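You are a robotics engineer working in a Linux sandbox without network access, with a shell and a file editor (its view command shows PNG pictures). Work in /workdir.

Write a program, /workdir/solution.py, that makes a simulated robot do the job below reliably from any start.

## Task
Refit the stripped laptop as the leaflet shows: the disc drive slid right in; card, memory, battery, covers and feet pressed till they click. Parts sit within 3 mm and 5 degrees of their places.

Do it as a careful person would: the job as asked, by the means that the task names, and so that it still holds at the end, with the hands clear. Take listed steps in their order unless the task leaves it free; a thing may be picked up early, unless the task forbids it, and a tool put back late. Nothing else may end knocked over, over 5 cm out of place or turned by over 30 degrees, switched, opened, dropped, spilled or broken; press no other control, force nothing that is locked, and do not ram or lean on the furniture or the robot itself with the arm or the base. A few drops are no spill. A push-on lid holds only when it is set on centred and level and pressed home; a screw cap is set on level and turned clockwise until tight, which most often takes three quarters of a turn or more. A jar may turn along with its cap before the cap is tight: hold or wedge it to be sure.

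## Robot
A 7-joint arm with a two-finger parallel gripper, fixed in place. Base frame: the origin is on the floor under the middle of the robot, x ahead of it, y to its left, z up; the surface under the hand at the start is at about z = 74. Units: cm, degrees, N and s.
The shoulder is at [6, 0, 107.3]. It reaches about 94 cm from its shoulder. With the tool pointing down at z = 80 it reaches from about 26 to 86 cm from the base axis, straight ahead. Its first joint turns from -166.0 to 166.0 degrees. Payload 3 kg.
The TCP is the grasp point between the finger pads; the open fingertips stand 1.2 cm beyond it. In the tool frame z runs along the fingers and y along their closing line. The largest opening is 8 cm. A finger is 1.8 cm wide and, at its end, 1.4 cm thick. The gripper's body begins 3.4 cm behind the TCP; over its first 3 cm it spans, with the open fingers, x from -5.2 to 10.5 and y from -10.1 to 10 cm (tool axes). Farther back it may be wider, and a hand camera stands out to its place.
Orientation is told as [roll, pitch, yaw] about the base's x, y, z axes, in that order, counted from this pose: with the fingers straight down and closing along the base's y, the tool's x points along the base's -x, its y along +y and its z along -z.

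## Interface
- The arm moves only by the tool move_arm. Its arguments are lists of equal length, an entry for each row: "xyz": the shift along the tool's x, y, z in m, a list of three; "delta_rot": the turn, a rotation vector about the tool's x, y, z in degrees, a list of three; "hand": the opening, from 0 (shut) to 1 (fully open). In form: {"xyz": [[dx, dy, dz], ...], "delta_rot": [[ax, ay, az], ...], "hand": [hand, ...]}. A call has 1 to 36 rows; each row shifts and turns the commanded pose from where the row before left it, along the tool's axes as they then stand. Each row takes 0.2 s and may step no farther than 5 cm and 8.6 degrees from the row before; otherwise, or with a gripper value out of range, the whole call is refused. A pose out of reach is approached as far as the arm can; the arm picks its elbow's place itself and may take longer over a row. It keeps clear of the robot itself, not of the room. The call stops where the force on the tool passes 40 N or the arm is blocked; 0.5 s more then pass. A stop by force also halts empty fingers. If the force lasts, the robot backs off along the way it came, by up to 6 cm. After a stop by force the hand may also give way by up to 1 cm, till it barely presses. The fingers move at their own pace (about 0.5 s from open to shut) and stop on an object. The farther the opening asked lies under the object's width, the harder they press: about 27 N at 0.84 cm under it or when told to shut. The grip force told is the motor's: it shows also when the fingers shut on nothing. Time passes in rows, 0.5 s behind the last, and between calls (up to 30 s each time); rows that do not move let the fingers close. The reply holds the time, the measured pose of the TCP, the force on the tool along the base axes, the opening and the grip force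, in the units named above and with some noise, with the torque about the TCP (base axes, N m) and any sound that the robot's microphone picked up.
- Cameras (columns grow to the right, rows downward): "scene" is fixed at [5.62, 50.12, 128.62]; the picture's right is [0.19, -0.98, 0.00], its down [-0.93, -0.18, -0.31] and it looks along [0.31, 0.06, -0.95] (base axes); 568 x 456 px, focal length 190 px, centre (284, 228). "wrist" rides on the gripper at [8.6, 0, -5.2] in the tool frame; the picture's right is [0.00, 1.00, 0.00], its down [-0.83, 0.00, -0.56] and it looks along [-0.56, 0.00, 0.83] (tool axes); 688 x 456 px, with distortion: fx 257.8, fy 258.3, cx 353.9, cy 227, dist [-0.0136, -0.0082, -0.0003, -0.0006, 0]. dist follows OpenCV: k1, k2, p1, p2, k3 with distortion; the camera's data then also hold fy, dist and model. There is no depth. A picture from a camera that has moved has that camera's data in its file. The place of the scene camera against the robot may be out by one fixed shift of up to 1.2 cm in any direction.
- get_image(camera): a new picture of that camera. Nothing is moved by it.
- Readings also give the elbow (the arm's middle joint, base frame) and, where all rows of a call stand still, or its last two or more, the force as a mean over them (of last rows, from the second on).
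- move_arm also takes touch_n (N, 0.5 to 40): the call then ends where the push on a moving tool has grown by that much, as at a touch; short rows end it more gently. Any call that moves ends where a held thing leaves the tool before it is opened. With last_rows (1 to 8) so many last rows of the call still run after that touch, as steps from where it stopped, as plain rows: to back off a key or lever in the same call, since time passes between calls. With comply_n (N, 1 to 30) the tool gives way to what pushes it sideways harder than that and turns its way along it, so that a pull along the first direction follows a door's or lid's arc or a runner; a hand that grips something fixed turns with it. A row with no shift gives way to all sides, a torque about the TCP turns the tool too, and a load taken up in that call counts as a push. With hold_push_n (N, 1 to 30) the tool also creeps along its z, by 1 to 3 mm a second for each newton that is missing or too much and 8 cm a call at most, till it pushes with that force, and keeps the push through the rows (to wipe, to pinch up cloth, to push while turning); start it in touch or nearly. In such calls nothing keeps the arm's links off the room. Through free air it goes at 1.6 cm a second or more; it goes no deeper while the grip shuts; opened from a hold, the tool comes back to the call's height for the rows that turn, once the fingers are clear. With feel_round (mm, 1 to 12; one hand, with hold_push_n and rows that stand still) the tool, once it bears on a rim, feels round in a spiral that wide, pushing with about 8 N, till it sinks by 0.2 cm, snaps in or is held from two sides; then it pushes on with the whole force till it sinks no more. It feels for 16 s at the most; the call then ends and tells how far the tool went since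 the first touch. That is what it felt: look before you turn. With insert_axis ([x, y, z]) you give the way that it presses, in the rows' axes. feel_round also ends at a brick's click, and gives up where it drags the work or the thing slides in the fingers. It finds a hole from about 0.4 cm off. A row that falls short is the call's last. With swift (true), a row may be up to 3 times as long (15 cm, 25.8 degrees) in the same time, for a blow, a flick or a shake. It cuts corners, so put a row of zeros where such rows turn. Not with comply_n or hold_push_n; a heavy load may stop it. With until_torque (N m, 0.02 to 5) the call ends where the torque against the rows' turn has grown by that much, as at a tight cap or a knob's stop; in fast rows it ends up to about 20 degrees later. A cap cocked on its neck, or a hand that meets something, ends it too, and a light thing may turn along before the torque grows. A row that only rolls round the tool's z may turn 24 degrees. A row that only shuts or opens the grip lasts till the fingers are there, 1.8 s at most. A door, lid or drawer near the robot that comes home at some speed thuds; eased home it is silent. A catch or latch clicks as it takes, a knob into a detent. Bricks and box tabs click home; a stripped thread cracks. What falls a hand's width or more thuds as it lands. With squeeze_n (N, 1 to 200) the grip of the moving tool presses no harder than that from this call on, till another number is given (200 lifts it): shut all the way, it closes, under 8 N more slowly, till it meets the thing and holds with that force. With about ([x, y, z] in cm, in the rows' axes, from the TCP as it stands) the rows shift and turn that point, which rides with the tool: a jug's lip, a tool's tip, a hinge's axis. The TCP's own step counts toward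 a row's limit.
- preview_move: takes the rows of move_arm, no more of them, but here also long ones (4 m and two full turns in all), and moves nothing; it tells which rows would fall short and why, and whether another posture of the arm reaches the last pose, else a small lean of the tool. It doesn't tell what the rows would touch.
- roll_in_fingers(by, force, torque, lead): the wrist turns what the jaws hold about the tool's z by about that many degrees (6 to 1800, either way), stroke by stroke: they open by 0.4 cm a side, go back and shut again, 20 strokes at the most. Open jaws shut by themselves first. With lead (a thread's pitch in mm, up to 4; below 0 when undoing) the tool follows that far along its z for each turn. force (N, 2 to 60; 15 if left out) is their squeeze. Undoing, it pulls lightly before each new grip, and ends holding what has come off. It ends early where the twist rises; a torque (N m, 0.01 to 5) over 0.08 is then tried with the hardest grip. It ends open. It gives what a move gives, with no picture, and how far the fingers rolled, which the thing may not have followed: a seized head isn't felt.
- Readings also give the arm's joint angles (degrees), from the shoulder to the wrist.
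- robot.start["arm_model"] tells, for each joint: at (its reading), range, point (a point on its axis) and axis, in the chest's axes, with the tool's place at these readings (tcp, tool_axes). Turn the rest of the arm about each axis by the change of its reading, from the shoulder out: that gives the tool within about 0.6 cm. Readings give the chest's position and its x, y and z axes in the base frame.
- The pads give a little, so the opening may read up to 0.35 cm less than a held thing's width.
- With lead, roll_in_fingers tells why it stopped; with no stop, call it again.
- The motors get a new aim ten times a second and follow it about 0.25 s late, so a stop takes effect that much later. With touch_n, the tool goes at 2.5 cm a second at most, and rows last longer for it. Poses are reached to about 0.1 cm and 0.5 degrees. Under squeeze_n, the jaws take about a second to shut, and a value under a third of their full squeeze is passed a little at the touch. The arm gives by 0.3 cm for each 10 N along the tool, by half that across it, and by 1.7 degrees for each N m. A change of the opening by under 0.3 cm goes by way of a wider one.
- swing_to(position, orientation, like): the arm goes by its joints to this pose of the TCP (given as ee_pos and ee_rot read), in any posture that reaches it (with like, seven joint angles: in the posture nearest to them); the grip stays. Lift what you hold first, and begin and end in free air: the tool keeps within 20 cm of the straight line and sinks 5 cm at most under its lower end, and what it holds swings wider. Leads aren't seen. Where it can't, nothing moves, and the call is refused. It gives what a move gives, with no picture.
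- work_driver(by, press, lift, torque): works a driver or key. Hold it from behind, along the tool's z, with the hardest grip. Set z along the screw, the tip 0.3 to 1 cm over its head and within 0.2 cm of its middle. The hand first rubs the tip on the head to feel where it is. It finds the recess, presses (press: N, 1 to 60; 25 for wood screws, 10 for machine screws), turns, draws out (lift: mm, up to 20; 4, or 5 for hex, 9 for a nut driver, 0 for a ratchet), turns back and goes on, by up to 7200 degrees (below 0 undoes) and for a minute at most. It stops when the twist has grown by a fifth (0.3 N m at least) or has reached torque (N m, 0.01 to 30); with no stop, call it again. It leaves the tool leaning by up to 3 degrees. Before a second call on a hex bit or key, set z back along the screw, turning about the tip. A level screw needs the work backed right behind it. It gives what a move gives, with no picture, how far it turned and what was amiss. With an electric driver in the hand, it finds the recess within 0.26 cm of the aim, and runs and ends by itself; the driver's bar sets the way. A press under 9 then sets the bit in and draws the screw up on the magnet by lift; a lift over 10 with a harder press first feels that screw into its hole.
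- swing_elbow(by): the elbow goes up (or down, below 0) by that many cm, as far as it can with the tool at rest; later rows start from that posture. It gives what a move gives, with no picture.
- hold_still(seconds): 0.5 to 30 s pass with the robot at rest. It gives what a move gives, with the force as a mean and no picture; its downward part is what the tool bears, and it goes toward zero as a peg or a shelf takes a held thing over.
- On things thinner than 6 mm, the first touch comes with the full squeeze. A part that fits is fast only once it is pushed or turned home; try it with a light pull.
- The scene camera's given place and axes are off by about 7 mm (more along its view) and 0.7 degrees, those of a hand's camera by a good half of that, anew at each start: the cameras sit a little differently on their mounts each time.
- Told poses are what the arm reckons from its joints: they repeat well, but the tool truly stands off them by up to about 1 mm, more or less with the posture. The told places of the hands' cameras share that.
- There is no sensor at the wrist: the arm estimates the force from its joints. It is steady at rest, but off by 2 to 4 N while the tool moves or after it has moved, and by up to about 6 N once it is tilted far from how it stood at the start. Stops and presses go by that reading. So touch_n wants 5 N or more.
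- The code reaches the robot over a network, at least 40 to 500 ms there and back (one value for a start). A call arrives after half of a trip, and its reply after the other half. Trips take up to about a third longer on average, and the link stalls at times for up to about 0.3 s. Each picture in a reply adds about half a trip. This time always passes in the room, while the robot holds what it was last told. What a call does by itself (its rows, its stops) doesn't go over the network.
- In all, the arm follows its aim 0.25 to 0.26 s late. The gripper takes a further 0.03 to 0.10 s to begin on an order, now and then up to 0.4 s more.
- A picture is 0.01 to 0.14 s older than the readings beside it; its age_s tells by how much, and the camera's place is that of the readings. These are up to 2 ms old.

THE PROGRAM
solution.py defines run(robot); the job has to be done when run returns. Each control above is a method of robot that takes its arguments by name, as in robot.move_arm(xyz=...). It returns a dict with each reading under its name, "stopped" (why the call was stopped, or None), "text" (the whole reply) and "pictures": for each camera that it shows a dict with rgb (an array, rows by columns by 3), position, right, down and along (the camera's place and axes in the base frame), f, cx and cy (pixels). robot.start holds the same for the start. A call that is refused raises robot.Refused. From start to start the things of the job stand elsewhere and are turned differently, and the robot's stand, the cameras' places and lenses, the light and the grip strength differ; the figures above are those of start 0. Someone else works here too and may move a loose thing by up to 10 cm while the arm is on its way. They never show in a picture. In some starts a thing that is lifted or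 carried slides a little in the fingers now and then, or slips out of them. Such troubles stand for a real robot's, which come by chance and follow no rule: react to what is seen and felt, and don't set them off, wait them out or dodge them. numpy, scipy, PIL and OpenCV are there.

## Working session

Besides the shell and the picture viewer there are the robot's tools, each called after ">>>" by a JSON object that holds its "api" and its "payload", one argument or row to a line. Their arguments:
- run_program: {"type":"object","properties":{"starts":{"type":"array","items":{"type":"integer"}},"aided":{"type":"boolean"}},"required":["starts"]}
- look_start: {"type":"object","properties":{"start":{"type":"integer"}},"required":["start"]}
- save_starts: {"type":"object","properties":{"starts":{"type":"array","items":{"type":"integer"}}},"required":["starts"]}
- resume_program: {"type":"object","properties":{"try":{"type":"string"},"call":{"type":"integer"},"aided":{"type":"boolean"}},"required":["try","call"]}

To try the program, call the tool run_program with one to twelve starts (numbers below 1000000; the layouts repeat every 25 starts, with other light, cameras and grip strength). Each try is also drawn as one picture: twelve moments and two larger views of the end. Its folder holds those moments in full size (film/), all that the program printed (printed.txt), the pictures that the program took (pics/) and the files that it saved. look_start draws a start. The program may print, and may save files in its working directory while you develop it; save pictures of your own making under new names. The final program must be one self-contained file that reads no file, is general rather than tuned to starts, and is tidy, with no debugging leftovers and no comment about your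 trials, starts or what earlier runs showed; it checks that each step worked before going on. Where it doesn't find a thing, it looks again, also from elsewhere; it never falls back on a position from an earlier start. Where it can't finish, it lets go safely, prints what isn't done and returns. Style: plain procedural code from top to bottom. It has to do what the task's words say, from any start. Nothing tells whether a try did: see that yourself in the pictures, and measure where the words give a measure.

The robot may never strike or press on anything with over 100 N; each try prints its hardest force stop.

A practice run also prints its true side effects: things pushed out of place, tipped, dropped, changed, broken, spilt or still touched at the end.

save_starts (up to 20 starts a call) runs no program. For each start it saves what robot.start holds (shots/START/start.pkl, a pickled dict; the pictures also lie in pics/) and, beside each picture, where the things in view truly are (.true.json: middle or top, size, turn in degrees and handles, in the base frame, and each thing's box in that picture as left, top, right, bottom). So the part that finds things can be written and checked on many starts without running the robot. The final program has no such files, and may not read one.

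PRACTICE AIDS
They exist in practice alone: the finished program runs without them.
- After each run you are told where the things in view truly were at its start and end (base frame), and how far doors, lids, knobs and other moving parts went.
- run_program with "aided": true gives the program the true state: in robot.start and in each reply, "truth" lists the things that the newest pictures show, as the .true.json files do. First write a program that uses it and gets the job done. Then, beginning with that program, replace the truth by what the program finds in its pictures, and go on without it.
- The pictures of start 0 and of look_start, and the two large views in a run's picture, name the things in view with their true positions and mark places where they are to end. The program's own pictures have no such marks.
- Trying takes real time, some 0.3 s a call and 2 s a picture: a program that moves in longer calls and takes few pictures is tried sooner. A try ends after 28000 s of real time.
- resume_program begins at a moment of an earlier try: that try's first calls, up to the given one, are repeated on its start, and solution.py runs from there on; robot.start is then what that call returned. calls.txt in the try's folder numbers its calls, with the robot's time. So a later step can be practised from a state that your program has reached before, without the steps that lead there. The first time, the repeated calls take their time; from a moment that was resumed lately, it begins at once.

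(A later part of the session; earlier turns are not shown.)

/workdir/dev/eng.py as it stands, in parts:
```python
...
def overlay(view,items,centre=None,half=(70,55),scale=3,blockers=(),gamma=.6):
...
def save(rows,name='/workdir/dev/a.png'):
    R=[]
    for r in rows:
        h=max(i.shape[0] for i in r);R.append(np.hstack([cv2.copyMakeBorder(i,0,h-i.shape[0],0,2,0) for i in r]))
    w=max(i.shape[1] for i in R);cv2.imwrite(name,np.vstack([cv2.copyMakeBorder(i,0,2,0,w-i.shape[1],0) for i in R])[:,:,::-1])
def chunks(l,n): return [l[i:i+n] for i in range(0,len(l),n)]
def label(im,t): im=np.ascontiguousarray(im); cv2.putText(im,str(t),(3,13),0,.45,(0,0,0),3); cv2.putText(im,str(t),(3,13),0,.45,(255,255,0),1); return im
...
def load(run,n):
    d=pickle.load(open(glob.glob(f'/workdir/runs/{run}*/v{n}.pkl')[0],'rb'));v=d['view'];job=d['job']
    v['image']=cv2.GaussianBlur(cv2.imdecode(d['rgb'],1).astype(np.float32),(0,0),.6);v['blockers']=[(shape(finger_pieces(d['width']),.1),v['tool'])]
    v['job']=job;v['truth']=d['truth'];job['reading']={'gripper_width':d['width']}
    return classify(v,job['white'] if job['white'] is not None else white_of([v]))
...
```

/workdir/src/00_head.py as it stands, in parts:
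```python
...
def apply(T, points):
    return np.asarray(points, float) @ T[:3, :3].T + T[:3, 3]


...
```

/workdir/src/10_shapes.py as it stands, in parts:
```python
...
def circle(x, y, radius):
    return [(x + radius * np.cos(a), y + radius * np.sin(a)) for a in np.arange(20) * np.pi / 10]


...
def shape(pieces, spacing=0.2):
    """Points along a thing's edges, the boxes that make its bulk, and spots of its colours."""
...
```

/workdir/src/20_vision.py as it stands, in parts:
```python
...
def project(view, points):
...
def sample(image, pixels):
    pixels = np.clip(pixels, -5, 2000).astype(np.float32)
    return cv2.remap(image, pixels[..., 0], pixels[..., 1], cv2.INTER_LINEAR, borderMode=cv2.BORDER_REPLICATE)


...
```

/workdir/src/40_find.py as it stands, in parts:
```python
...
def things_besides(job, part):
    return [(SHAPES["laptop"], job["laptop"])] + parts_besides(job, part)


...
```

```bash
cd /workdir && ls runs | tail -20 && cat dev/ed.py dev/lg.sh dev/tr.py dev/lp.py dev/sv.py dev/cv.py dev/eng.py && python3 dev/tab2.py
```

```text
002_start1
004_start2
006_start21
007_start21
008_start21
009_start21
010_start2
011_start21
012_start25
012_start42
012_start44
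013_start21
014_start21
015_start21
016_start21
017_start21
018_start21
018_start4
019_start2
020_start2
import re
class F:
    def __init__(s,p): import glob; s.p=glob.glob('/workdir/src/%s*'%p)[0] if p[0].isdigit() else p; s.s=open(s.p).read()
    def fn(s,name,new):
        m=re.search(r'^def %s\(.*?(?=^def |^# ---|^[A-Z]+ = |\Z)'%name,s.s,re.S|re.M);assert m,name
        s.s=s.s[:m.start()]+(new.strip('\n')+'\n\n\n' if new.strip() else '')+s.s[m.end():];return s.w()
    def rep(s,a,b):
        assert s.s.count(a)==1,(s.s.count(a),a);s.s=s.s.replace(a,b);return s.w()
    def w(s): open(s.p,'w').write(s.s);return s
#!/bin/bash
# usage: lg.sh run from to
awk -v a=$2 -v b=$3 '{ if (match($0,/#[0-9]+ /)) n=substr($0,RSTART+1,RLENGTH-2)+0; if (n>=a && n<=b) print }' /workdir/runs/$1*/log.txt | sed -E 's/ +/ /g; s/\[ /[/g; s/; the commanded pose is now.*//' | cut -c1-${W:-150}
import pickle,glob,sys,numpy as np
np.set_printoptions(suppress=True,precision=2)
# usage: tr.py run word n...
for n in sys.argv[3:]:
    fs=sorted(glob.glob(f'/workdir/runs/{sys.argv[1]}*/v*.pkl'),key=lambda f:abs(int(f.split('/v')[-1][:-4])-int(n)-.3))
    d=pickle.load(open(fs[0],'rb'));L=d['job']['laptop'];yl=np.degrees(np.arctan2(L[1,0],L[0,0]))
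    for t in d['truth'] or []:
        if any(w in t['name'] for w in sys.argv[2].split(',')): print(fs[0].split('/')[-1],t['name'],(np.array(t['centre'])-L[:3,3])@L[:3,:3],'yaw %.0f'%((t['yaw']-yl+180)%360-180),'tilt',t['tilt'],np.array(t['foot_top_z'])-74,{k:v for k,v in t.items() if k not in('name','centre','yaw','tilt','size','foot_top_z','box')} or '')
import re,sys,glob
last='';o=[]
for l in open(glob.glob(f'/workdir/runs/{sys.argv[1]}*/log.txt')[0]):
    m=re.search(r'#(\d+) .. t\d+ \[(.*?)\]',l)
    if m: p=[float(x) for x in m[2].split()];last='#%s z%.0f y%.0f'%(m[1],p[2],p[5])
    if '=====' in l: o.append('\n'+l.split()[2]+':')
    m=re.search(r'laptop \[(.*?)\] (\S+) s (\S+) \((.*)\)',l)
    if m: o.append('%s%s(%s %s s%s)'%(last,'*' if ',' in m[4] else '',' '.join(m[1].split()),m[2],m[3][1:]))
print(*o)
exec(open('/workdir/dev/eng.py').read())
sc=float(os.environ.get('S',1))
save(chunks([label(overlay(load(sys.argv[1],n),[],scale=sc),n) for n in sys.argv[2:]],int(2/sc)))
exec(open('/workdir/dev/eng.py').read())
# usage: cv.py run x,y,z half n1 n2 ...   (O=1 draws the parts)
c=eval(sys.argv[2]);h=int(sys.argv[3]);out=[]
for n in sys.argv[4:]:
    v=load(sys.argv[1],n);job=v['job'];items=parts_besides(job,None) if os.environ.get('O') else []
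    out.append(label(overlay(v,items,apply(job['laptop'],c),half=(h,int(h*.75)),scale=225/h),n))
save(chunks(out,3))
import glob,pickle,os,sys,time
for f in sorted(glob.glob('/workdir/src/*.py')): exec(compile(open(f).read(),f,'exec'),globals())
np.set_printoptions(suppress=True,linewidth=200,precision=2)
def views21():
    out={}
    for n,v in pickle.load(open('/workdir/dev/views21.pkl','rb')).items():
        K=v['K'];w=make_view(dict(rgb=v['rgb'],f=K[0,0],fy=K[1,1],cx=K[0,2],cy=K[1,2],dist=v['dist'],position=v['C'],right=v['R'][:,0],down=v['R'][:,1],along=v['R'][:,2]))
        c0=pose(v['C0']);c0[:3,:3]=v['R0'];w['tool']=c0@inverse(M0);w['blockers']=[(shape(finger_pieces(8)),w['tool'])];out[n]=w
    return out
M0=pose([8.6,0,-5.2]);a=np.radians(34.25);M0[:3,:3]=np.array([[0,1,0],[-np.cos(a),0,-np.sin(a)],[-np.sin(a),0,np.cos(a)]]).T
def overlay(view,items,centre=None,half=(70,55),scale=3,blockers=(),gamma=.6):
    H,W=view['image'].shape[:2]
    c=np.array([W//2,H//2]) if centre is None else project(view,np.array(centre,float)).round().astype(int)
    if centre is None: half=(W//2-1,H//2-1)
    c=np.clip(c,0,[W-1,H-1])
    im=cv2.getRectSubPix((255*(view['image']/255)**gamma).astype(np.uint8),(2*half[0]+1,2*half[1]+1),(int(c[0]),int(c[1])))
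    im=cv2.resize(im,None,fx=scale,fy=scale,interpolation=cv2.INTER_CUBIC if scale>1 else cv2.INTER_AREA)
    for k,(th,T) in enumerate(items):
        P=apply(T,th['points']);P=P[in_sight(view,P,list(items)+list(blockers))]
        for u in (project(view,P)-c+half+.5)*scale:
            x,y=int(round(u[0])),int(round(u[1]))
            if x>0 and y>0: im[y-1:y+1,x-1:x+1]=[(255,0,0),(255,0,255),(0,255,255)][min(k,2)]
    return im[::-1,::-1].copy()
def save(rows,name='/workdir/dev/a.png'):
    R=[]
    for r in rows:
        h=max(i.shape[0] for i in r);R.append(np.hstack([cv2.copyMakeBorder(i,0,h-i.shape[0],0,2,0) for i in r]))
    w=max(i.shape[1] for i in R);cv2.imwrite(name,np.vstack([cv2.copyMakeBorder(i,0,2,0,w-i.shape[1],0) for i in R])[:,:,::-1])
def chunks(l,n): return [l[i:i+n] for i in range(0,len(l),n)]
def label(im,t): im=np.ascontiguousarray(im); cv2.putText(im,str(t),(3,13),0,.45,(0,0,0),3); cv2.putText(im,str(t),(3,13),0,.45,(255,255,0),1); return im
if os.path.exists('/workdir/dev/a.png'): os.remove('/workdir/dev/a.png')
def line_report(name,thing,pieces,obs,thr=0.025):
    E=[p for p in pieces if p[0]=='edge'];rows={}
    for v,T,bl in obs:
        P,g,o,c,seen=match_edges(v,thing,T,bl,3)
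        for l,gi,oi,ci in zip(thing['lines'][seen],g@T[:3,:3],o,c): rows.setdefault(l,[]).append((*gi,oi,ci))
    for l,r in sorted(rows.items()):
        r=np.array(r);d=np.zeros(3)
        if r[:,4].sum()<12 and r[:,4].mean()>.3:continue
        for s in(4,3,2,1.5,1.5):
            w=trust(r[:,3]-r[:,:3]@d,r[:,4],s);d=np.linalg.solve((r[:,:3].T*w)@r[:,:3]+np.eye(3)*(100+w.sum()*3),(r[:,:3].T*w)@r[:,3])
        sup=np.mean(r[:,4]*np.exp(-(r[:,3]-r[:,:3]@d)**2/1.5))
        if length(d)>thr and len(r)>10: print('  ',name,np.array(E[l][1]),np.array(E[l][2]),'d',d,'n',len(r),'sup %.2f'%sup)

exec(open('/workdir/dev/xlib.py').read())
def survey_of(path):
    S=pickle.load(open(path,'rb'))
    for v in S['views']: v['image']=v['image'].astype(np.float32);v['blockers']=[(shape(finger_pieces(8),.1),v['tool'])]
    T={}
    for tr in S['truth']:
        for t in tr or []: T[(t['name'],round(t['centre'][0]),round(t['centre'][1]))]=t
    S['things']=list(T.values());S['P']=truth_poses(S['things'])
    return S
def load(run,n):
    d=pickle.load(open(glob.glob(f'/workdir/runs/{run}*/v{n}.pkl')[0],'rb'));v=d['view'];job=d['job']
    v['image']=cv2.GaussianBlur(cv2.imdecode(d['rgb'],1).astype(np.float32),(0,0),.6);v['blockers']=[(shape(finger_pieces(d['width']),.1),v['tool'])]
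    v['job']=job;v['truth']=d['truth'];job['reading']={'gripper_width':d['width']}
    return classify(v,job['white'] if job['white'] is not None else white_of([v]))
def rel(job,T):
    R=inverse(job['laptop'])@T;return np.r_[R[:3,3],gap(np.eye(4),pose(yaw=-yaw_of(R))@R)[3:5],yaw_of(R)]
0 sh(23,-44) D(-28.1,-7.0,0) car(39.1,-11.1,-3,t37,z1.3) B(-47.6,-4.4,175,t1,z1.2) F(20.3,33.6,-136) F(41.5,-17.9,-19,t90,z0.7)
1 sh(10,-39) pro(25.5,-12.4,2,t29,z1.3) D(-27.8,-10.5,19) car(37.8,-12.7,14,t35,z1.2) B(-49.2,-6.5,111,t2,z1.1) F(13.8,16.2,164) F(3.3,16.5,-68)
2 sh(9,-38) D(-30.2,-8.2,94) B(-49.0,-7.4,153) F(0.5,18.7,177) F(-5.2,16.9,109)
3 sh(13,-54) pro(24.2,-7.6,2,t0,z0.5) D(-28.1,-7.0,0) car(37.7,-12.3,0,t37,z1.2) mem(29.9,0.9,5,t13,z1.2) B(-42.3,0.5,96) F(27.4,25.0,-179) F(17.1,-14.4,101)
4 sh(8,-49) D(-28.1,-7.0,0) B(-46.7,-6.5,-105,t3,z1.2) F(24.0,5.2,-5) F(15.2,16.3,-136)
5 sh(3,-44) D(-28.1,-7.0,0) B(-49.7,-5.1,-56,t1,z1.1) F(3.5,21.2,-58) F(23.5,27.6,167)
6 sh(8,-49) D(-26.1,-10.3,-171) mem(29.7,0.3,13,t15,z1.3) B(-51.7,-7.2,99) F(41.4,5.1,151) F(46.1,-1.9,-22)
7 sh(13,-54) pro(25.3,-12.3,-2,t30,z1.3) D(-30.2,-9.5,161) B(-47.9,-5.9,-119,t2,z1.2) F(25.5,4.4,-1) F(10.5,-16.5,-116)
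8 sh(8,-49) D(-29.6,-10.3,-171) mem(25.1,2.7,-16,t9,z1.0) mem(30.7,0.9,-2,t13,z1.2) B(-45.1,-0.4,84,t5,z1.2) F(17.3,-15.7,-49) F(44.3,-10.8,5)
9 sh(18,-44) D(-25.2,-7.2,-92) mem(25.0,0.1,-10,t16,z1.4) mem(30.2,0.7,1,t14,z1.2) B(-48.9,-7.3,-3) F(13.7,14.2,-29) F(30.9,28.6,51)
10 sh(13,-49) D(-29.8,-10.4,-92) car(38.5,-9.6,15,t0,z0.5) B(-49.0,-5.8,-115,t2,z1.1) F(7.1,19.1,-19) F(15.5,18.6,-8)
11 sh(4,-38) pro(23.8,-9.9,4,t21,z1.1) D(-29.5,-9.7,-5) car(37.6,-12.0,-1,t33,z1.1) B(-45.6,-5.3,-117,t2,z1.2) F(31.7,4.3,-73) F(23.2,23.5,-51)
12 sh(8,-54) D(-28.1,-7.0,0) car(39.1,-10.5,2,t26,z1.1) mem(31.1,0.3,-8,t15,z1.3) B(-51.7,1.0,82) F(0.7,15.5,55) F(36.9,-17.8,131)
13 sh(3,-49) D(-28.1,-7.0,0) car(36.7,-12.0,-4,t0,z0.5) mem(24.8,0.2,-13,t16,z1.3) B(-41.8,-0.6,88) F(-14.0,15.9,-166) F(38.9,6.0,125)
14 sh(10,-39) pro(25.8,-12.5,-7,t24,z1.2) D(-27.6,-11.3,-108) B(-51.0,-7.9,106) F(6.0,16.1,39) F(43.8,-13.7,-78)
15 sh(-0,-44) D(-28.1,-7.0,0) B(-52.1,-4.8,-87) F(14.3,15.3,169) F(10.9,-15.1,-39)
16 sh(14,-37) pro(24.0,-8.2,2,t0,z0.5) D(-28.1,-7.0,0) car(37.7,-12.6,1,t35,z1.2) B(-51.2,1.3,90) F(-6.3,20.1,58) F(33.8,5.5,-86)
17 sh(14,-37) pro(24.3,-10.8,0,t32,z1.3) D(-24.9,-10.2,178) car(39.3,-10.7,-1,t30,z1.1) mem(25.0,1.6,-16,t11,z1.1) B(-48.1,-5.3,71,t2,z1.1) F(6.9,-15.1,169) F(6.9,18.8,-51)
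18 sh(13,-49) D(-28.8,-11.4,-17) car(36.6,-12.2,-3,t0,z0.5) B(-49.0,-2.2,-119,t2,z1.1) F(25.8,28.2,-170) F(3.5,22.2,-47)
19 sh(13,-54) pro(25.4,-12.5,2,t29,z1.3) D(-34.2,-8.0,-94,t8,z1.9) mem(29.7,-0.0,13,t17,z1.4) B(-49.0,-8.2,111,t2,z1.1) F(45.9,9.9,-128) F(21.9,4.6,119)
20 sh(8,-59) D(-26.7,-11.5,83) mem(30.9,2.6,-4,t10,z1.0) B(-41.2,-5.0,90) F(44.7,-7.7,23) F(-2.3,19.5,-50)
21 sh(9,-37) D(-28.1,-7.0,0) B(-49.1,-7.3,-67,t2,z1.1) F(45.9,-10.5,-47) F(27.9,4.3,-90)
22 sh(13,-54) D(-28.1,-7.0,0) car(38.8,-10.5,5,t27,z1.1) B(-48.0,-5.5,60,t2,z1.2) F(-2.2,19.5,-13) F(42.2,10.2,68)
23 sh(8,-54) D(-28.1,-7.0,0) B(-51.5,-3.6,-171) F(0.1,18.2,135) F(44.1,12.4,6)
24 sh(18,-54) D(-24.7,-10.5,-180) mem(30.3,0.5,8,t14,z1.3) B(-44.2,-8.0,-132) F(17.8,16.5,-50) F(26.3,21.5,16)
{'f': 257.8, 'fy': 258.3, 'cx': 353.9, 'cy': 227.0, 'dist': array([-0.0136, -0.0082, -0.0003, -0.0006,  0.    ]), 'model': 'radial'} (456, 688, 3) [-8.56 -0.07  5.18] [ 0.564   0.0011 -0.8257] False
{'f': 257.8, 'fy': 258.3, 'cx': 353.9, 'cy': 227.0, 'dist': array([-0.0136, -0.0082, -0.0003, -0.0006,  0.    ]), 'model': 'radial'} (456, 688, 3) [-8.63  0.08  5.19] [ 5.623e-01 -6.000e-04 -8.270e-01] False
{'f': 257.8, 'fy': 258.3, 'cx': 353.9, 'cy': 227.0, 'dist': array([-0.0136, -0.0082, -0.0003, -0.0006,  0.    ]), 'model': 'radial'} (456, 688, 3) [-8.53 -0.05  5.15] [ 0.5646  0.0021 -0.8254] False
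{'f': 257.8, 'fy': 258.3, 'cx': 353.9, 'cy': 227.0, 'dist': array([-0.0136, -0.0082, -0.0003, -0.0006,  0.    ]), 'model': 'radial'} (456, 688, 3) [-8.7  -0.05  5.18] [ 5.615e-01 -1.000e-04 -8.275e-01] False
{'f': 257.8, 'fy': 258.3, 'cx': 353.9, 'cy': 227.0, 'dist': array([-0.0136, -0.0082, -0.0003, -0.0006,  0.    ]), 'model': 'radial'} (456, 688, 3) [-8.66  0.13  5.2 ] [ 0.5593 -0.0024 -0.8289] False
{'f': 257.8, 'fy': 258.3, 'cx': 353.9, 'cy': 227.0, 'dist': array([-0.0136, -0.0082, -0.0003, -0.0006,  0.    ]), 'model': 'radial'} (456, 688, 3) [-8.58 -0.07  5.16] [ 5.612e-01 -4.000e-04 -8.277e-01] False
{'f': 257.8, 'fy': 258.3, 'cx': 353.9, 'cy': 227.0, 'dist': array([-0.0136, -0.0082, -0.0003, -0.0006,  0.    ]), 'model': 'radial'} (456, 688, 3) [-8.58 -0.04  5.18] [ 0.5618 -0.001  -0.8273] False
{'f': 257.8, 'fy': 258.3, 'cx': 353.9, 'cy': 227.0, 'dist': array([-0.0136, -0.0082, -0.0003, -0.0006,  0.    ]), 'model': 'radial'} (456, 688, 3) [-8.7   0.01  5.19] [ 5.619e-01  8.000e-04 -8.272e-01] False
{'f': 257.8, 'fy': 258.3, 'cx': 353.9, 'cy': 227.0, 'dist': array([-0.0136, -0.0082, -0.0003, -0.0006,  0.    ]), 'model': 'radial'} (456, 688, 3) [-8.72 -0.03  5.18] [ 5.625e-01  8.000e-04 -8.267e-01] False
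```

```bash
cd /workdir && ls runs/018_start21 | head -30; ls runs/018_start21/film; ls runs/018_start21 | wc -l; du -sh runs; df -h . | tail -1
```

```text
calls.txt
film
film.png
job0_38.pkl
job10_684.pkl
job11_978.pkl
job12_1009.pkl
job1_76.pkl
job2_116.pkl
job3_178.pkl
job4_297.pkl
job5_416.pkl
job6_451.pkl
job7_491.pkl
job8_619.pkl
job9_651.pkl
log.txt
pics
printed.txt
solution.py
v10.pkl
v100.pkl
v1001.pkl
v1011.pkl
v1013.pkl
v1018.pkl
v1021.pkl
v1025.pkl
v1028.pkl
v1031.pkl
00_0s.png
01_37s.png
02_113s.png
03_160s.png
04_249s.png
05_347s.png
06_542s.png
07_745s.png
08_919s.png
09_1073s.png
10_1319s.png
11_1533s.png
238
1000M	runs
/dev/vda        252G  2.6G   79G   4% /
```

View /workdir/runs/018_start4/film.png

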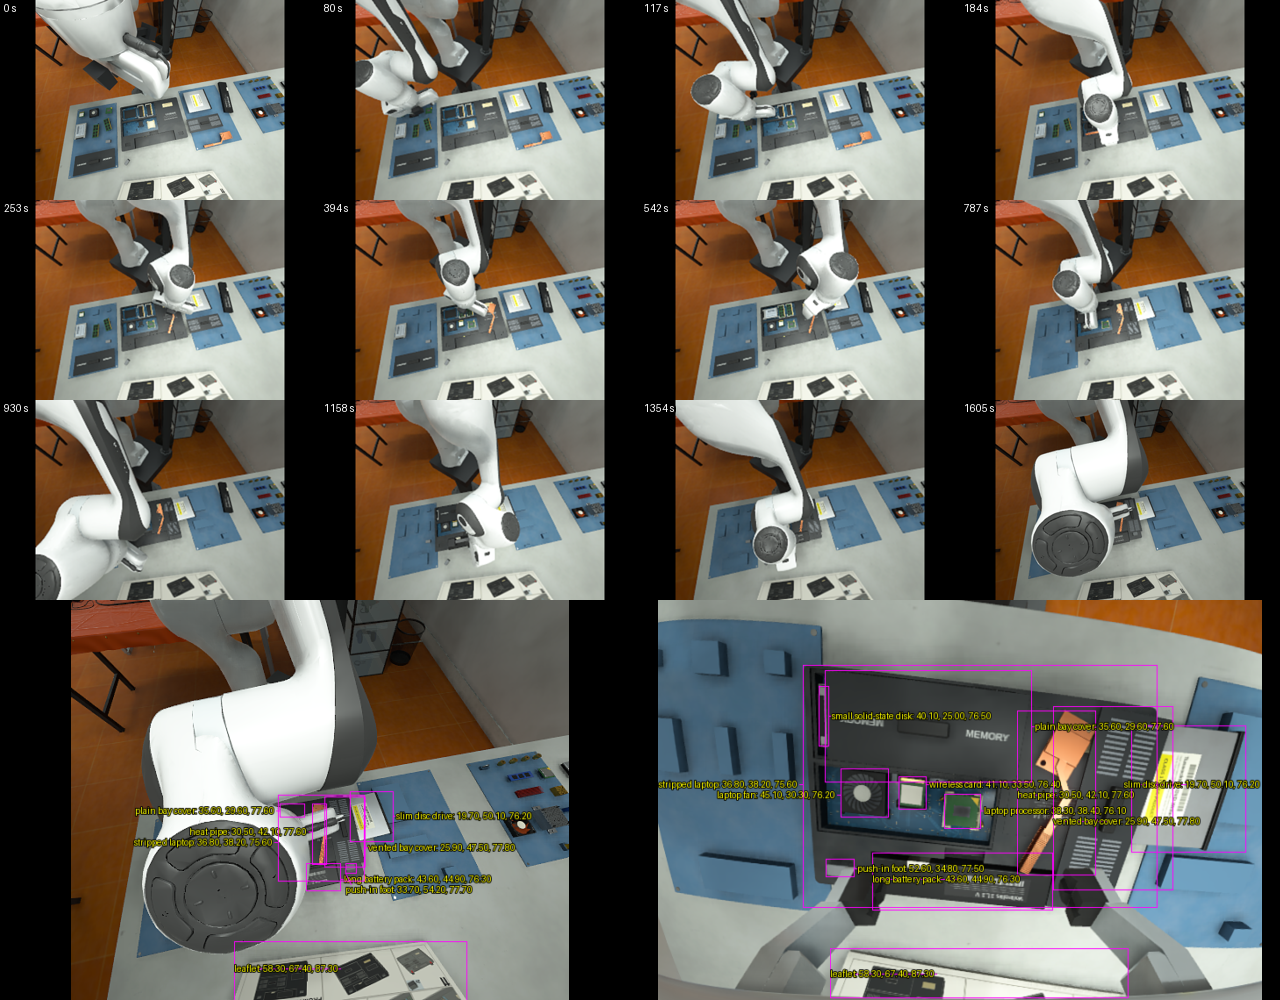

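```bash
cd /workdir && cat runs/018_start4/printed.txt | cut -c1-250; cat runs/018_start21/printed.txt | cut -c1-250; grep ===== runs/018_start4/log.txt; W=140 dev/lg.sh 018_start4 36 80
```

```text
0 processor 35 OK grip put_ insp:[ 0.06  0.03 -0.04  1.04  0.28 -0.08]
1 fan 70 OK grip put_ insp:[ 0.08 -0.04 -0.1   0.16 -0.36 -0.43]
2 heat pipe 104 FAILED grip put_:False set_:None grip put_:False set_:None grip put_:False set_:None
3 card 187 OK grip put_ insp:[ 0.01  0.04  0.07  0.48 -0.75 -1.4 ] snap pres:None
4 memory 230 OK grip put_ insp:[0.   0.03 0.06 0.79 0.22 0.25] snap pres:None
5 memory 271 OK grip put_ insp:[ 0.03 -0.04  0.08  0.33  1.13  0.19] snap pres:None
6 disk 315 OK grip put_ insp:[ 0.08  0.01 -0.04 -0.45  0.18  0.47]
7 drive 348 FAILED grip:False star:None grip:False star:None grip:False star:None grip star:None
8 vented cover 434 FAILED grip put_:False set_:None grip SLIP#477 put_:False sear:False
9 plain cover 527 FAILED grip put_ insp:[-0.03  0.05  0.22  2.79  0.07  0.13] pres:None insp:[-0.01  0.04  0.21  3.3  -0.1  -0.05] pres:None insp:[-0.02  0.01  0.26  2.86 -0.26 -0.29] sear sear sear sear:False
10 battery 707 FAILED grip put_ insp:[-0.03 -0.02  0.23  4.41  0.32  0.48] pres:None insp:[-0.06  0.02  0.02  1.41 -0.49 -0.17] pres:None insp:None grip put_ insp:None grip put_ insp:[ 0.04  0.08  0.26 -1.28 -0.24  0.04] pres:None
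11 foot 943 OK grip snap put_
12 foot 976 FAILED sear grip put_ insp:[ -0.01  -0.06   0.08 -16.33  -0.79  -0.6 ] sear
fitted 7 clicks 4 calls 1099 t 1605.0 real 1480 L [36.84 38.17 73.99] -45.62
0 processor 38 OK grip put_ insp:[ 0.03 -0.03  0.05 -0.52 -1.03  0.05]
1 fan 76 OK grip put_ insp:[ 0.03 -0.18 -0.02 -1.09 -0.99 -0.87]
2 heat pipe 116 OK grip put_:False set_:None grip put_ insp:[ 0.03 -0.08  0.07 -0.07 -0.12  0.14]
3 card 178 FAILED grip SLIP#196 put_:False sear:False sear:False
4 memory 297 FAILED grip SLIP#315 put_:False sear:False sear:False
5 memory 416 OK grip snap put_
6 disk 451 OK grip put_ insp:[ 0.   -0.01  0.05 -0.47 -0.28  0.22]
7 drive 491 OK grip star:None grip star:None grip star:None push
8 vented cover 619 OK grip snap put_
9 plain cover 651 OK grip snap put_
10 battery 684 OK grip put_ insp:[-0.02  0.09  0.23 -2.2  -0.63  0.02] pres:None insp:[-0.04  0.18  0.2  -1.93 -0.97 -0.12] pres:None insp:[-0.03  0.15  0.18 -3.42 -0.07 -0.5 ] grip put_:False set_:None grip put_ insp:[-0.04 -0.05  0.51 -2.34  1.46 -
11 foot 978 OK grip snap put_
12 foot 1009 OK sear grip snap put_
fitted 11 clicks 6 calls 1077 t 1532.4 real 1294 L [43.23  8.71 74.02] -90.65
===== 0 processor call 35
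===== 1 fan call 70
===== 2 heat pipe call 104
===== 3 card call 187
===== 4 memory call 230
===== 5 memory call 271
===== 6 disk call 315
===== 7 drive call 348
===== 8 vented cover call 434
===== 9 plain cover call 527
===== 10 battery call 707
===== 11 foot call 943
===== 12 foot call 976
 #38 mo t77 [23.64 -11.44 7.5 0.07 -0.02 27.97] F [-0.6 0.4 -0.9] w 8.0
 #41 mo t81 [23.69 -11.45 7.54 0.18 0.03 107.87] F [-0.4 -0.5 -0.2] w 8.0
 pin processor ([23.73 -11.36 1.27 0.38 -0.27 -4.98],0.73) (v39,v42)
-> locate True
grasp (0, '[23.72 -11.37 2.53 0.38 -0.27 -4.98]', 5.3, 'lift', np.float64(0.04))
grip processor 0 [4.18 -53.58 -72.69 -0.04 -0. 45.17] 3.50 5.30
 #44 mo t87 [23.72 -11.38 4.71 0.38 -0.43 -5.03] F [-0.1 -1. -0.1] w 5.29
 -> refit ([23.68 -11.47 1.28 0.38 -0.28 -4.9 ],0.79)
 #46 mo t88 [23.69 -11.51 3.15 0.38 -0.43 -5.03] F [-0.4 -0.1 0.6] w 5.29
 #47 mo t89 [23.68 -11.52 3.12 0.38 -0.43 -5.03] F [-0.4 -0.6 0.5] w 5.29
 #48 mo t90 [23.69 -11.53 2.72 0.38 -0.43 -5.03] F [-1. -0.6 0.2] w 5.29
 #49 mo t91 [23.67 -11.53 2.53 0.38 -0.43 -5.03] F [-1.2 -0.5 0.4] w 5.29
 ease_in [23.67 -11.48 2.54 0.38 -0.28 -4.9 ] (0.55,) left -0.01
 #50 mo t93 [23.67 -11.67 2.52 -0.12 -0.43 -5.03] F [-0.3 -3.6 1.5] w 3.38
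-> grip True
#51 mo t94 [23.64 -11.49 4.44 0.18 -0.43 -5.03] F [-1.5 -0.9 -2.1] w 3.38
held [0.1 0.01 -1.23 -0.08 -0.62 -0. ] yaw 0.2 s 0.84 at [23.68 -11.48 3.23 0.03 -1.07 -4.89] v52 True
put_in processor
 #53 mo t96 [23.61 -11.55 6.06 0.08 -0.43 -5.03] F [-1.3 0.1 -1.3] w 3.4
 held [0.08 0.01 -1.22 -0.2 -0.09 0. ] yaw 0.5 s 0.86 at [0.64 1.23 4.82 -0.33 0.4 0.32] v55 True
 laptop [34.99 40.71 73.96] -45.35 s 0.66 (v55) True
 #56 mo t99 [0.69 1.18 4.11 0.1 -0. -0.35] F [-1.3 0.8 0.9] w 3.38
 held [0.06 0.01 -1.2 -0.26 0.02 -0. ] yaw 0.5 s 0.80 at [0.68 1.21 2.91 -0.14 -0.02 0.2 ] v57 True
 laptop [34.97 40.74 73.97] -45.16 s 0.78 (v57) True
 #58 mo t101 [0.73 1.17 4.02 0.1 0. -0.54] F [-1.6 -0.1 0.4] w 3.38
 #59 mo t102 [0.73 1.16 3.78 0.1 0. -0.54] F [-0.8 0.6 0.2] w 3.38
 #60 mo t103 [0.7 1.16 3.53 0.1 0. -0.54] F [-0.9 0.9 0.3] w 3.38
 #61 mo t104 [0.71 1.18 3.33 0.1 0. -0.54] F [-0.5 0.4 0.5] w 3.38
 ease_in [0.74 1.19 3.16 0.26 -0.02 -0.51] (0.8, np.float64(0.12)) left 0.16
 #62 mo t105 [0.71 1.18 3.33 0.1 0. -0.54] F [-0.9 0.3 0.7] w 3.77
 #63 mo t106 [0.73 1.17 5.53 0.1 0. -0.54] F [-0.8 0.1 -0.3] w 3.77
-> put_in True
inspect processor
 #64 mo t107 [0.74 1.16 7.55 0.1 0. -0.54] F [-0.4 -1.1 -1.9] w 3.77
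 #66 mo t110 [0.75 1.2 7.52 0.2 0.1 48.46] F [0. -1.6 -1.3] w 7.98
 #69 mo t115 [0.8 1.24 7.52 -0.1 -0.1 148.56] F [-1. -1.1 -1.4] w 7.98
 laptop [35.01 40.68 73.97] -45.16 s 0.67 (v67,v70) True
 -> refit ([0.86 1.23 1.92 1.04 0.28 -0.08],0.75)
 -> refit ([0.79 1.16 2.26 0.85 -3.4 -0.74],0.43)
 -> refit ([0.75 1.2 2.46 1.7 2.41 0.97],0.31)
 -> refit ([0.79 1.18 2.08 3.14 0.78 0.11],0.61)
 -> refit ([0.79 1.19 2.1 -4.12 -0.21 -2.16],0.50)
 -> refit ([0.84 1.18 2.1 2.1 5.43 -0.53],0.56)
 -> refit ([0.84 1.14 2.15 -1.11 -5.92 -1.31],0.52)
-> inspect [0.06 0.03 -0.04 1.04 0.28 -0.08]
===== 1 fan call 70
locate fan
 #73 mo t120 [31.92 -11.54 7.5 0.2 -0.1 18.26] F [-2.1 -0.4 -0.4] w 7.98
 #76 mo t124 [31.97 -11.55 7.48 0.1 -0.1 97.86] F [-0.7 -1. -0.8] w 7.98
 pin fan ([32. -11.53 1.22 -0.99 0.4 93.57],0.84) (v74,v77)
-> locate True
grasp (0, '[31.98 -11.74 3.19 -0.99 -9.6 93.65]', 6.6, 'lift', np.float64(0.04))
grip fan 0 [4.31 -53.67 -72. -0. -10. 135.16] 4.80 6.60
 #79 mo t128 [31.95 -12.14 5.32 -0.79 -9.5 93.7 ] F [-0.8 0.1 0.6] w 6.6
 -> refit ([32.03 -11.48 1.22 -0.4 -0.98 3.71],0.68)
```

```bash
cd /workdir && W=130 dev/lg.sh 018_start4 990 1075 | grep -v "^ *#\|refit" | head -50; python3 dev/tr.py 018_start4 foot 1008 1012 1020 1030 1040 1070 1099 | cut -c1-130; python3 dev/tr.py 018_start4 stripped 1099 | cut -c1-130
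```

```text
 pin vented cover ([46.45 14.05 0.58 -1.22 -7.39 -118.18],0.12) (v992,v995)
 pin vented cover ([45.53 21.05 -0.12 2.42 5.25 91.13],0.13) (v992,v995)
 pin vented cover ([54.25 17.24 0.42 -1.29 -2.88 -0.82],0.21) (v992,v995)
 pin foot ([45.38 34.3 0.21 -0.02 0. 90.08],0.43) (v992,v995)
 pin foot ([45.75 30.28 0.84 90. 0.08 179.82],0.31) (v992,v995)
 pin foot ([45.38 36.28 0.15 -0.08 -0. 90.4 ],0.47) (v992,v995)
 pin foot ([45.99 27.29 0.57 90.01 0.05 -177.15],0.32) (v992,v995)
 pin foot ([46.08 25.19 0.83 90. -0.12 -175.97],0.29) (v992,v995)
 pin foot ([13.6 26.65 0.85 90. 0.02 81.01],0.43) (v992,v995)
 pin foot ([45.85 14.92 0.15 0.02 0. 103.42],0.33) (v992,v995)
 pin foot ([45.57 21.07 1.27 0.06 89.99 97.7 ],0.24) (v992,v995)
 pin foot ([38.03 -16.34 0.78 90. -0.07 89.16],0.27) (v992,v995)
 pin foot ([45.75 14.15 0.1 0.06 0.03 97.98],0.31) (v992,v995)
 pin foot ([20.47 5.98 0.04 -0.02 -0.06 176.3 ],0.71) (v992,v995)
 -> search True
 pin foot ([20.92 5.79 0.14 -0.1 -0.02 175.02],0.60) (v999,v1002)
-> locate True
grasp (1, '[20.92 5.78 2.02 -0.1 -0.02 175.02]', 3.2, 'lift', np.float64(0.0))
grip foot 1 [1.28 -53.12 -72.12 0. 0. -134.67] 1.40 3.20
 ease_in [20.92 5.86 2.02 -0.1 -0.02 174.96] (0.55,) left 0.02
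-> grip True
held [-0.01 -0. -1.89 -0.19 -0.16 -0. ] yaw -179.9 s 0.45 at [20.98 5.98 2.13 0.06 0.19 -5.1 ] v1011 True
put_in foot
 held [-0.11 -0.01 -1.89 -0.19 0.48 0. ] yaw -179.9 s 0.62 at [-13.28 8.93 5.63 0.15 -0.66 -0.15] v1015 True
 laptop [36.9 38.21 74.01] -45.44 s 0.58 (v1015) True
 held [-0.12 -0.01 -1.88 -0.18 0.48 -0. ] yaw -179.9 s 0.57 at [-13.44 8.98 3.72 0.15 -0.21 -0.1 ] v1017 True
 laptop [36.86 38.23 74.02] -45.57 s 0.66 (v1017) True
 ease_in [-13.6 8.8 4.61 0.18 -0.48 179.91] (0.8, np.float64(-0.28)) left 0.53
 held [-0.13 -0. -1.88 -0.18 0.61 0. ] yaw -179.9 s 0.56 at [-13.39 8.97 3.68 0.14 -0.33 0.02] v1022 True
 laptop [36.88 38.23 74.03] -45.45 s 0.64 (v1022) True
 ease_in [-13.61 8.8 4.6 0.18 -0.61 179.91] (0.8, np.float64(-0.28)) left 0.52
 held [-0.13 -0. -1.87 -0.17 0.4 -0. ] yaw -179.9 s 0.62 at [-13.45 8.97 3.64 0.22 0.38 -0.09] v1028 True
 laptop [36.94 38.22 74.03] -45.34 s 0.67 (v1028) True
 ease_in [-13.62 8.88 4.59 0.17 -0.4 179.9 ] (0.8, np.float64(-0.28)) left 0.52
 held [-0.12 -0.01 -1.86 -0.16 0.11 -0. ] yaw -179.9 s 0.61 at [-13.49 8.96 3.7 0.22 0.67 -0.18] v1033 True
 laptop [36.95 38.22 74.03] -45.31 s 0.65 (v1033) True
 ease_in [-13.62 8.72 4.58 0.16 -0.11 179.88] (0.8, np.float64(-0.28)) left 0.53
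 held [-0.14 -0. -1.86 -0.15 0.17 0. ] yaw -179.9 s 0.58 at [-13.46 8.91 3.66 0.11 0.11 -0.2 ] v1039 True
 laptop [36.95 38.21 74.03] -45.33 s 0.68 (v1039) True
 ease_in [-13.55 8.8 4.58 0.15 -0.17 179.87] (0.8, np.float64(-0.28)) left 0.53
 held [-0.14 -0. -1.85 -0.14 0.19 0. ] yaw -179.9 s 0.59 at [-13.46 8.92 3.77 0.12 0.11 -0.17] v1047 True
 laptop [36.94 38.19 74.04] -45.38 s 0.66 (v1047) True
 ease_in [-13.72 8.8 4.57 0.14 -0.19 179.87] (0.8, np.float64(-0.28)) left 0.54
 held [-0.15 -0. -1.85 -0.13 0.36 0. ] yaw -179.9 s 0.59 at [-13.48 8.94 3.76 0.11 -0.06 -0.13] v1055 True
 laptop [36.96 38.19 74.04] -45.33 s 0.65 (v1055) True
 ease_in [-13.64 8.8 4.57 0.13 -0.36 179.88] (0.8, np.float64(-0.28)) left 0.54
-> put_in True
inspect foot
 laptop [36.84 38.17 73.99] -45.62 s 0.58 (v1067,v1070) True
-> inspect [-0.01 -0.06 0.08 -16.33 -0.79 -0.6 ]
v1011.pkl push-in foot [20.95  5.89  3.1 ] yaw -6 tilt 1 [2.3 3.9] 
v1011.pkl push-in foot [13.51  8.75  3.5 ] yaw -180 tilt 0 [2.7 4.3] 
v1011.pkl push-in foot [20.95  5.89  3.1 ] yaw -6 tilt 1 [2.3 3.9] 
v1011.pkl push-in foot [13.51  8.75  3.5 ] yaw -180 tilt 0 [2.7 4.3] 
v1022.pkl push-in foot [-13.55   8.86   4.58] yaw -0 tilt 1 [3.8 5.5] 
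v1022.pkl push-in foot [13.47  8.84  3.48] yaw -179 tilt 0 [2.7 4.3] 
v1028.pkl push-in foot [-13.54   8.87   4.57] yaw -1 tilt 2 [3.8 5.5] 
v1028.pkl push-in foot [13.47  8.79  3.47] yaw -180 tilt 0 [2.7 4.3] 
v1039.pkl push-in foot [-13.57   8.72   4.57] yaw -1 tilt 1 [3.8 5.4] 
v1039.pkl push-in foot [13.44  8.72  3.47] yaw -180 tilt 0 [2.7 4.3] 
v1070.pkl push-in foot [-13.68   8.93   3.66] yaw -1 tilt 60 [2.7 4.7] 
v1070.pkl push-in foot [13.41  8.73  3.46] yaw -180 tilt 0 [2.7 4.3] 
v1099.pkl push-in foot [-13.65   8.97   3.71] yaw -0 tilt 60 [2.7 4.7] 
v1099.pkl push-in foot [13.43  8.91  3.51] yaw -179 tilt 0 [2.7 4.3] 
v1099.pkl stripped laptop [-0.05 -0.01  1.61] yaw 1 tilt 0 [0.  3.2] 
```

```bash
cd /workdir && W=130 dev/lg.sh 018_start4 434 565 | grep -v "refit" | grep -v "^ *#.*w 7.9\|w 8.0" | cut -c1-125 | head -90
```

```text
 #434 mo t575 [-27.03 3.64 5.02 0.3 -0.3 -89.69] F [-0.2 -0.5 -1.3] w 1.93
-> start_drive None
===== 8 vented cover call 434
locate vented cover
 #435 mo t576 [-27.05 3.61 7.49 0.3 -0.3 -89.69] F [-1.1 0.3 -0.8] w 1.93
 pin vented cover ([-28.01 6.13 1.41 -1.31 -0.46 -179.82],0.89) (v439,v442)
-> locate True
grasp (0, '[-28. 6.09 2.94 -1.31 -0.46 -179.82]', 2.4, 'lift', np.float64(0.0))
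grip vented cover 0 [4.49 -53.45 -72.45 0. 0. -134.69] 1.40 2.40
 #444 mo t591 [-28. 6.03 5.18 -1.5 -0.4 -179.89] F [0. 0. 1.2] w 2.44
 #446 mo t593 [-27.97 6.15 3.47 -1.5 -0.4 -179.89] F [-1.8 0.6 1.8] w 2.44
 #447 mo t594 [-27.99 6.14 3.19 -1.5 -0.4 -179.89] F [-0.9 -0.1 1. ] w 2.44
 #448 mo t595 [-27.99 6.15 2.91 -1.5 -0.4 -179.89] F [-0.1 -0.6 0.6] w 2.44
 ease_in [-27.99 6.14 2.93 -1.29 -0.48 -179.75] (0.55,) left -0.02
 #449 mo t596 [-28.02 6.15 2.92 -1.2 -0.5 -179.79] F [-0.7 -0.1 0.3] w 1.31
-> grip True
#450 mo t598 [-27.96 6.09 4.64 -1.6 -1.1 -179.9 ] F [-0.2 -1.3 -10.1] w 1.31
held [0.06 -0.03 -1.53 0.04 -0.35 -0. ] yaw 179.6 s 0.47 at [-27.99 6.31 3.11 1.55 1.56 -0.3 ] v451 True
put_in vented cover
 #452 mo t599 [-27.94 6.15 7.09 -1.6 -1.1 -179.8 ] F [-0.5 0.9 -9. ] w 1.31
 #453 sw t600 [-22.29 6.04 7.64 -1.7 -0.8 -179.5 ] F [-0.8 -0.9 -0.6] w 1.31 the force on the tool passed its limit at 40 N (
 no travel [6.65 1.17 4.5 -0.04 0.35 -179.6 ] the force on the tool passed its limit at 40 N (the readings are from after the
-> put_in False
set_aside vented cover
 #455 mo t604 [-9.72 -0.44 6.62 -0.1 8.4 90.22] F [-1.2 -1.8 0.2] w 1.31
 #456 mo t606 [-9.74 -0.41 6.39 -0.1 8.4 90.22] F [-0.7 -0.7 0.9] w 1.31
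 #457 mo t606 [-9.76 -0.43 6.11 -0.1 8.4 90.22] F [-0.8 -0.1 1.2] w 1.31
 ease_in [-9.73 -0.41 6.08 -0.04 8.35 90.39] (0.55,) left 0.03
 #458 mo t608 [-9.76 -0.43 6.11 -0.1 8.4 90.22] F [-0.7 0.1 1.3] w 2.12
 #459 mo t610 [-9.68 -0.15 8.2 -0.1 8.4 90.22] F [-0.8 -0.1 -2. ] w 2.12
-> set_aside None
locate vented cover
 pin vented cover ([-9.74 -0.25 3.84 4.28 1.33 -90.25],0.66) (v462,v465)
-> locate True
grasp (0, '[-9.75 -0.9 5.59 0. 31.33 -90.2 ]', 3.2, 'lift', np.float64(0.0))
grip vented cover 0 [4.15 -53.98 -72.23 -4.48 29.94 -135.84] 1.40 3.20
 #468 mo t622 [-9.76 -2.06 7.52 0.18 31.2 -90.25] F [-0.5 -0.5 0.9] w 3.15
 #470 mo t624 [-9.73 -1.15 6.06 0.18 31.2 -90.25] F [-1.3 -0.3 1.4] w 3.15
 #471 mo t625 [-9.77 -1.16 6.07 0.18 31.2 -90.25] F [-1.2 -0.4 2.1] w 3.15
 #472 mo t626 [-9.82 -1.03 5.84 0.18 31.2 -90.25] F [-1.1 -0.4 2. ] w 3.17
 #473 mo t627 [-9.87 -0.88 5.73 0.27 31.3 -90.27] F [-1.8 -0.9 4.8] w 3.15
 ease_in [-9.8 -0.88 5.59 0. 31.29 -90.48] (0.55,) left 0.12
 #474 mo t628 [-9.91 -0.83 5.78 -0. 31.4 -90.29] F [-2. -0.4 6.3] w 1.31
-> grip True
#475 mo t630 [-9.81 -0.89 7.58 -0.18 31.4 -90.43] F [-1. -1.4 0.2] w 1.43
held [0.33 0. -1.94 4.57 -30.21 0. ] yaw -178.6 s 0.44 at [-9.9 -0.04 5.79 -4.12 -1.02 89.92] v476 True
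put_in vented cover
 #477 sw t631 [-9.85 -0.87 7.59 -0.18 31.4 -90.63] F [0.6 -0.5 1.7] w 0.0 the held thing left the tool
 no travel [5.9 1.06 4.81 -4.57 30.21 178.56] the held thing left the tool
-> put_in False
locate vented cover
 search vented cover [27.3 47.17 81.57]
 pin vented cover ([-4.52 -12.89 1.08 -0.31 1.38 -168.89],0.15) (v483,v486)
 pin vented cover ([-10.03 -12.81 0.47 -8.22 2.81 177.01],0.16) (v483,v486)
 pin vented cover ([3.1 -14.07 1.23 2.04 -5.03 -175.52],0.08) (v483,v486)
 pin vented cover ([-6.44 -21.92 1.46 0.71 -0.45 89.83],0.19) (v483,v486)
 pin vented cover ([22.2 -0.43 -0.16 -5.47 1.94 -106.82],0.35) (v483,v486)
 pin vented cover ([10.7 7.83 2.5 -8.71 0.11 -2.32],0.33) (v483,v486)
 pin vented cover ([-4.99 6.7 2.8 1.3 -2.11 175.45],0.31) (v483,v486)
 pin vented cover ([2.39 6.02 3.28 -8.5 8.22 8.57],0.32) (v483,v486)
 pin vented cover ([-1.56 -9.55 1.75 6.3 -2.66 -107.98],0.17) (v483,v486)
 pin vented cover ([-9.94 -8.33 3.12 6.22 4.06 -91.16],0.32) (v483,v486)
 survey -25
 -> find_leaflet True
 -> find_leaflet True
 pin vented cover ([1.9 -16.2 1.04 0.36 -0.55 179.95],0.30) 
 pin vented cover ([26.14 -22.51 0.64 2.11 10.32 -72.6 ],0.15) 
 pin vented cover ([1.94 -22.8 3.07 -1.02 0.78 -106.97],0.19) 
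 pin vented cover ([-2.01 -15.15 2.27 -8.93 -0.27 -179.11],0.16) 
 pin vented cover ([7.02 -15.01 1.77 1.44 7.88 -9.07],0.11) 
 -> survey (v489,v492,v495,v499,v503)
 pin vented cover ([1.9 -16.2 1.04 0.36 -0.55 179.95],0.30) 
 pin vented cover ([26.14 -22.51 0.64 2.11 10.32 -72.6 ],0.15) 
 pin vented cover ([1.94 -22.8 3.07 -1.02 0.78 -106.97],0.19) 
 pin vented cover ([-2.01 -15.15 2.27 -8.93 -0.27 -179.11],0.16) 
 pin vented cover ([7.02 -15.01 1.77 1.44 7.88 -9.07],0.11) 
 pin vented cover ([11.44 7.89 2.74 -1.84 -1.22 -0.61],0.43) 
 pin vented cover ([1.33 -13.87 2.28 0.53 6.99 -34.88],0.24) 
 pin vented cover ([-4.95 6.76 3.07 5.74 0.65 172.34],0.30) 
 pin vented cover ([4.13 7.55 1.79 4.34 2.47 173.42],0.29) 
 pin vented cover ([-7.94 -11.26 2.88 1.17 -0.36 -160.14],0.24) 
 survey 25
 -> find_leaflet True
 -> find_leaflet True
 pin vented cover ([27.82 -24.29 0.69 -0.56 -8.38 115.17],0.20) 
 pin vented cover ([2.51 -23.43 1.15 0.02 6.56 -104.29],0.18) 
 pin vented cover ([21.82 -20.98 -0.41 -2.47 -7.34 142.45],0.00) 
 pin vented cover ([2.61 -14.68 1.78 -1.97 -1.27 -178.01],0.07) 
 pin vented cover ([44.87 -10.07 -0.02 -10.39 -2.65 -92.15],0.22) 
 -> survey (v510,v513,v516,v520,v524)
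```

```bash
cd /workdir && cat > dev/ov.py <<'E'
exec(open('/workdir/dev/eng.py').read())
# usage: ov.py run x,y,z half n1 n2 ... : laptop and parts drawn
c=eval(sys.argv[2]);h=int(sys.argv[3]);out=[]
for n in sys.argv[4:]:
    v=load(sys.argv[1],n);job=v['job'];items=things_besides(job,None)
    out.append(label(overlay(v,items,apply(job['laptop'],c),half=(h,int(h*.75)),scale=225/h),n))
save(chunks(out,3))
E
python3 dev/ov.py 018_start4 [-13.5,8.8,3.2] 60 1015 1022 1067
```

```text
(no output)
```

View /workdir/dev/a.png

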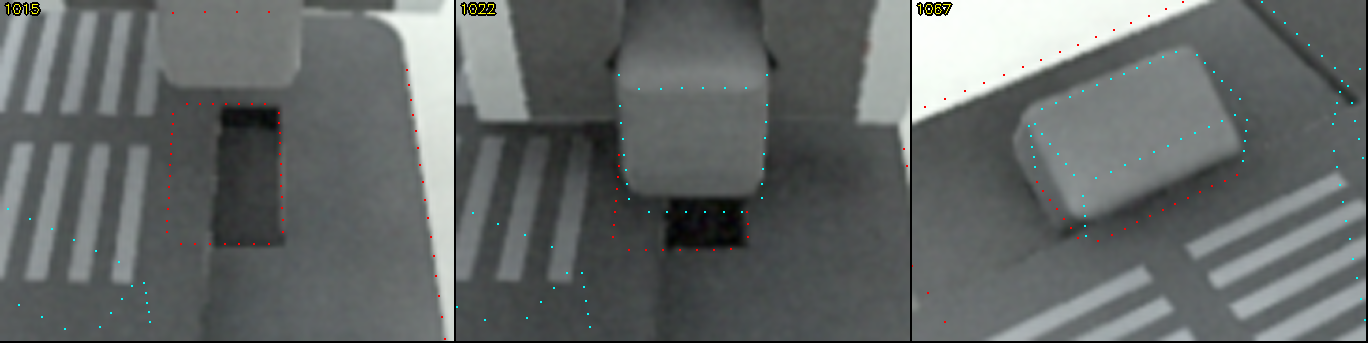

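```bash
cd /workdir && cat > dev/top.py <<'E'
exec(open('/workdir/dev/eng.py').read())
# usage: top.py run x0,x1,y0,y1,z ppc n1 n2..: rectified views in laptop frame with cm ticks
x0,x1,y0,y1,z=eval(sys.argv[2]);k=float(sys.argv[3]);out=[]
for n in sys.argv[4:]:
    v=load(sys.argv[1],n);x,y=np.meshgrid(np.arange(x0,x1,1/k),np.arange(y1,y0,-1/k))
    im=(255*(sample(v['image'],project(v,apply(v['job']['laptop'],np.stack([x,y,0*x+z],-1))))/255)**.7).astype(np.uint8)
    for a in range(int(x0),int(x1)+1):
        for b in range(int(y0),int(y1)+1):
            cv2.circle(im,(int((a-x0)*k),int((y1-b)*k)),2 if a%5==0 and b%5==0 else 0,(255,0,0),-1)
    out.append(label(im,n))
save(chunks(out,int(1400/out[0].shape[1])))
E
ls runs/018_start4/v9[7-9]*.pkl runs/018_start4/v10[7-9]*.pkl | xargs -n1 basename | tr '\n' ' '; python3 dev/top.py 018_start4 19,46,-16,7,1.3 25 1099 995; python3 - <<'E'
import json,glob,numpy as np
exec(open('/workdir/dev/tab2.py').read().split('for s')[0]) if 0 else None
print(open('/workdir/dev/tab2.py').read())
E
```

```text
v1070.pkl v1073.pkl v1076.pkl v108.pkl v1080.pkl v1083.pkl v1087.pkl v1090.pkl v1093.pkl v1096.pkl v1099.pkl v982.pkl v987.pkl v992.pkl v995.pkl v999.pkl import json,pickle,numpy as np,collections
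for s in range(25):
    T=json.load(open(f'shots/{s}/pics/000_scene.true.json'))['things']
    d=pickle.load(open(f'shots/{s}/start.pkl','rb'))
    H=[t for t in T if t['name']=='heat pipe'][0]
    a=np.radians(H['yaw']);R=np.array([[np.cos(a),np.sin(a)],[-np.sin(a),np.cos(a)]])
    L=np.array(H['centre'][:2])-R.T@[-31.3,15.25]
    b=R@(np.array([6,0])-L)
    o=f'{s} sh({b[0]:.0f},{b[1]:.0f})'
    for t in T:
        p=R@(np.array(t['centre'][:2])-L); y=int((t['yaw']-H['yaw']+180)%360-180)
        n={'slim disc drive':'D','long battery pack':'B','push-in foot':'F'}.get(t['name'])
        if not n and t['name'] not in('leaflet','stripped laptop') and (t['tilt']>1 or t['foot_top_z'][0]<75.2): n=t['name'].split()[1][:3]
        if n: o+=f" {n}({p[0]:.1f},{p[1]:.1f},{y}"+(f",t{t['tilt']},z{t['centre'][2]-74:.1f}" if t['tilt'] or len(n)>1 else '')+')'
    print(o)
for s in range(0,25,3):
    d=pickle.load(open(f'shots/{s}/start.pkl','rb'));w=d['pictures']['wrist'];print({k:w.get(k) for k in('f','fy','cx','cy','dist','model')},w['rgb'].shape,(w['position']-d['ee_pos']).round(2),w['along'],'dist' in d['pictures']['scene'])
```

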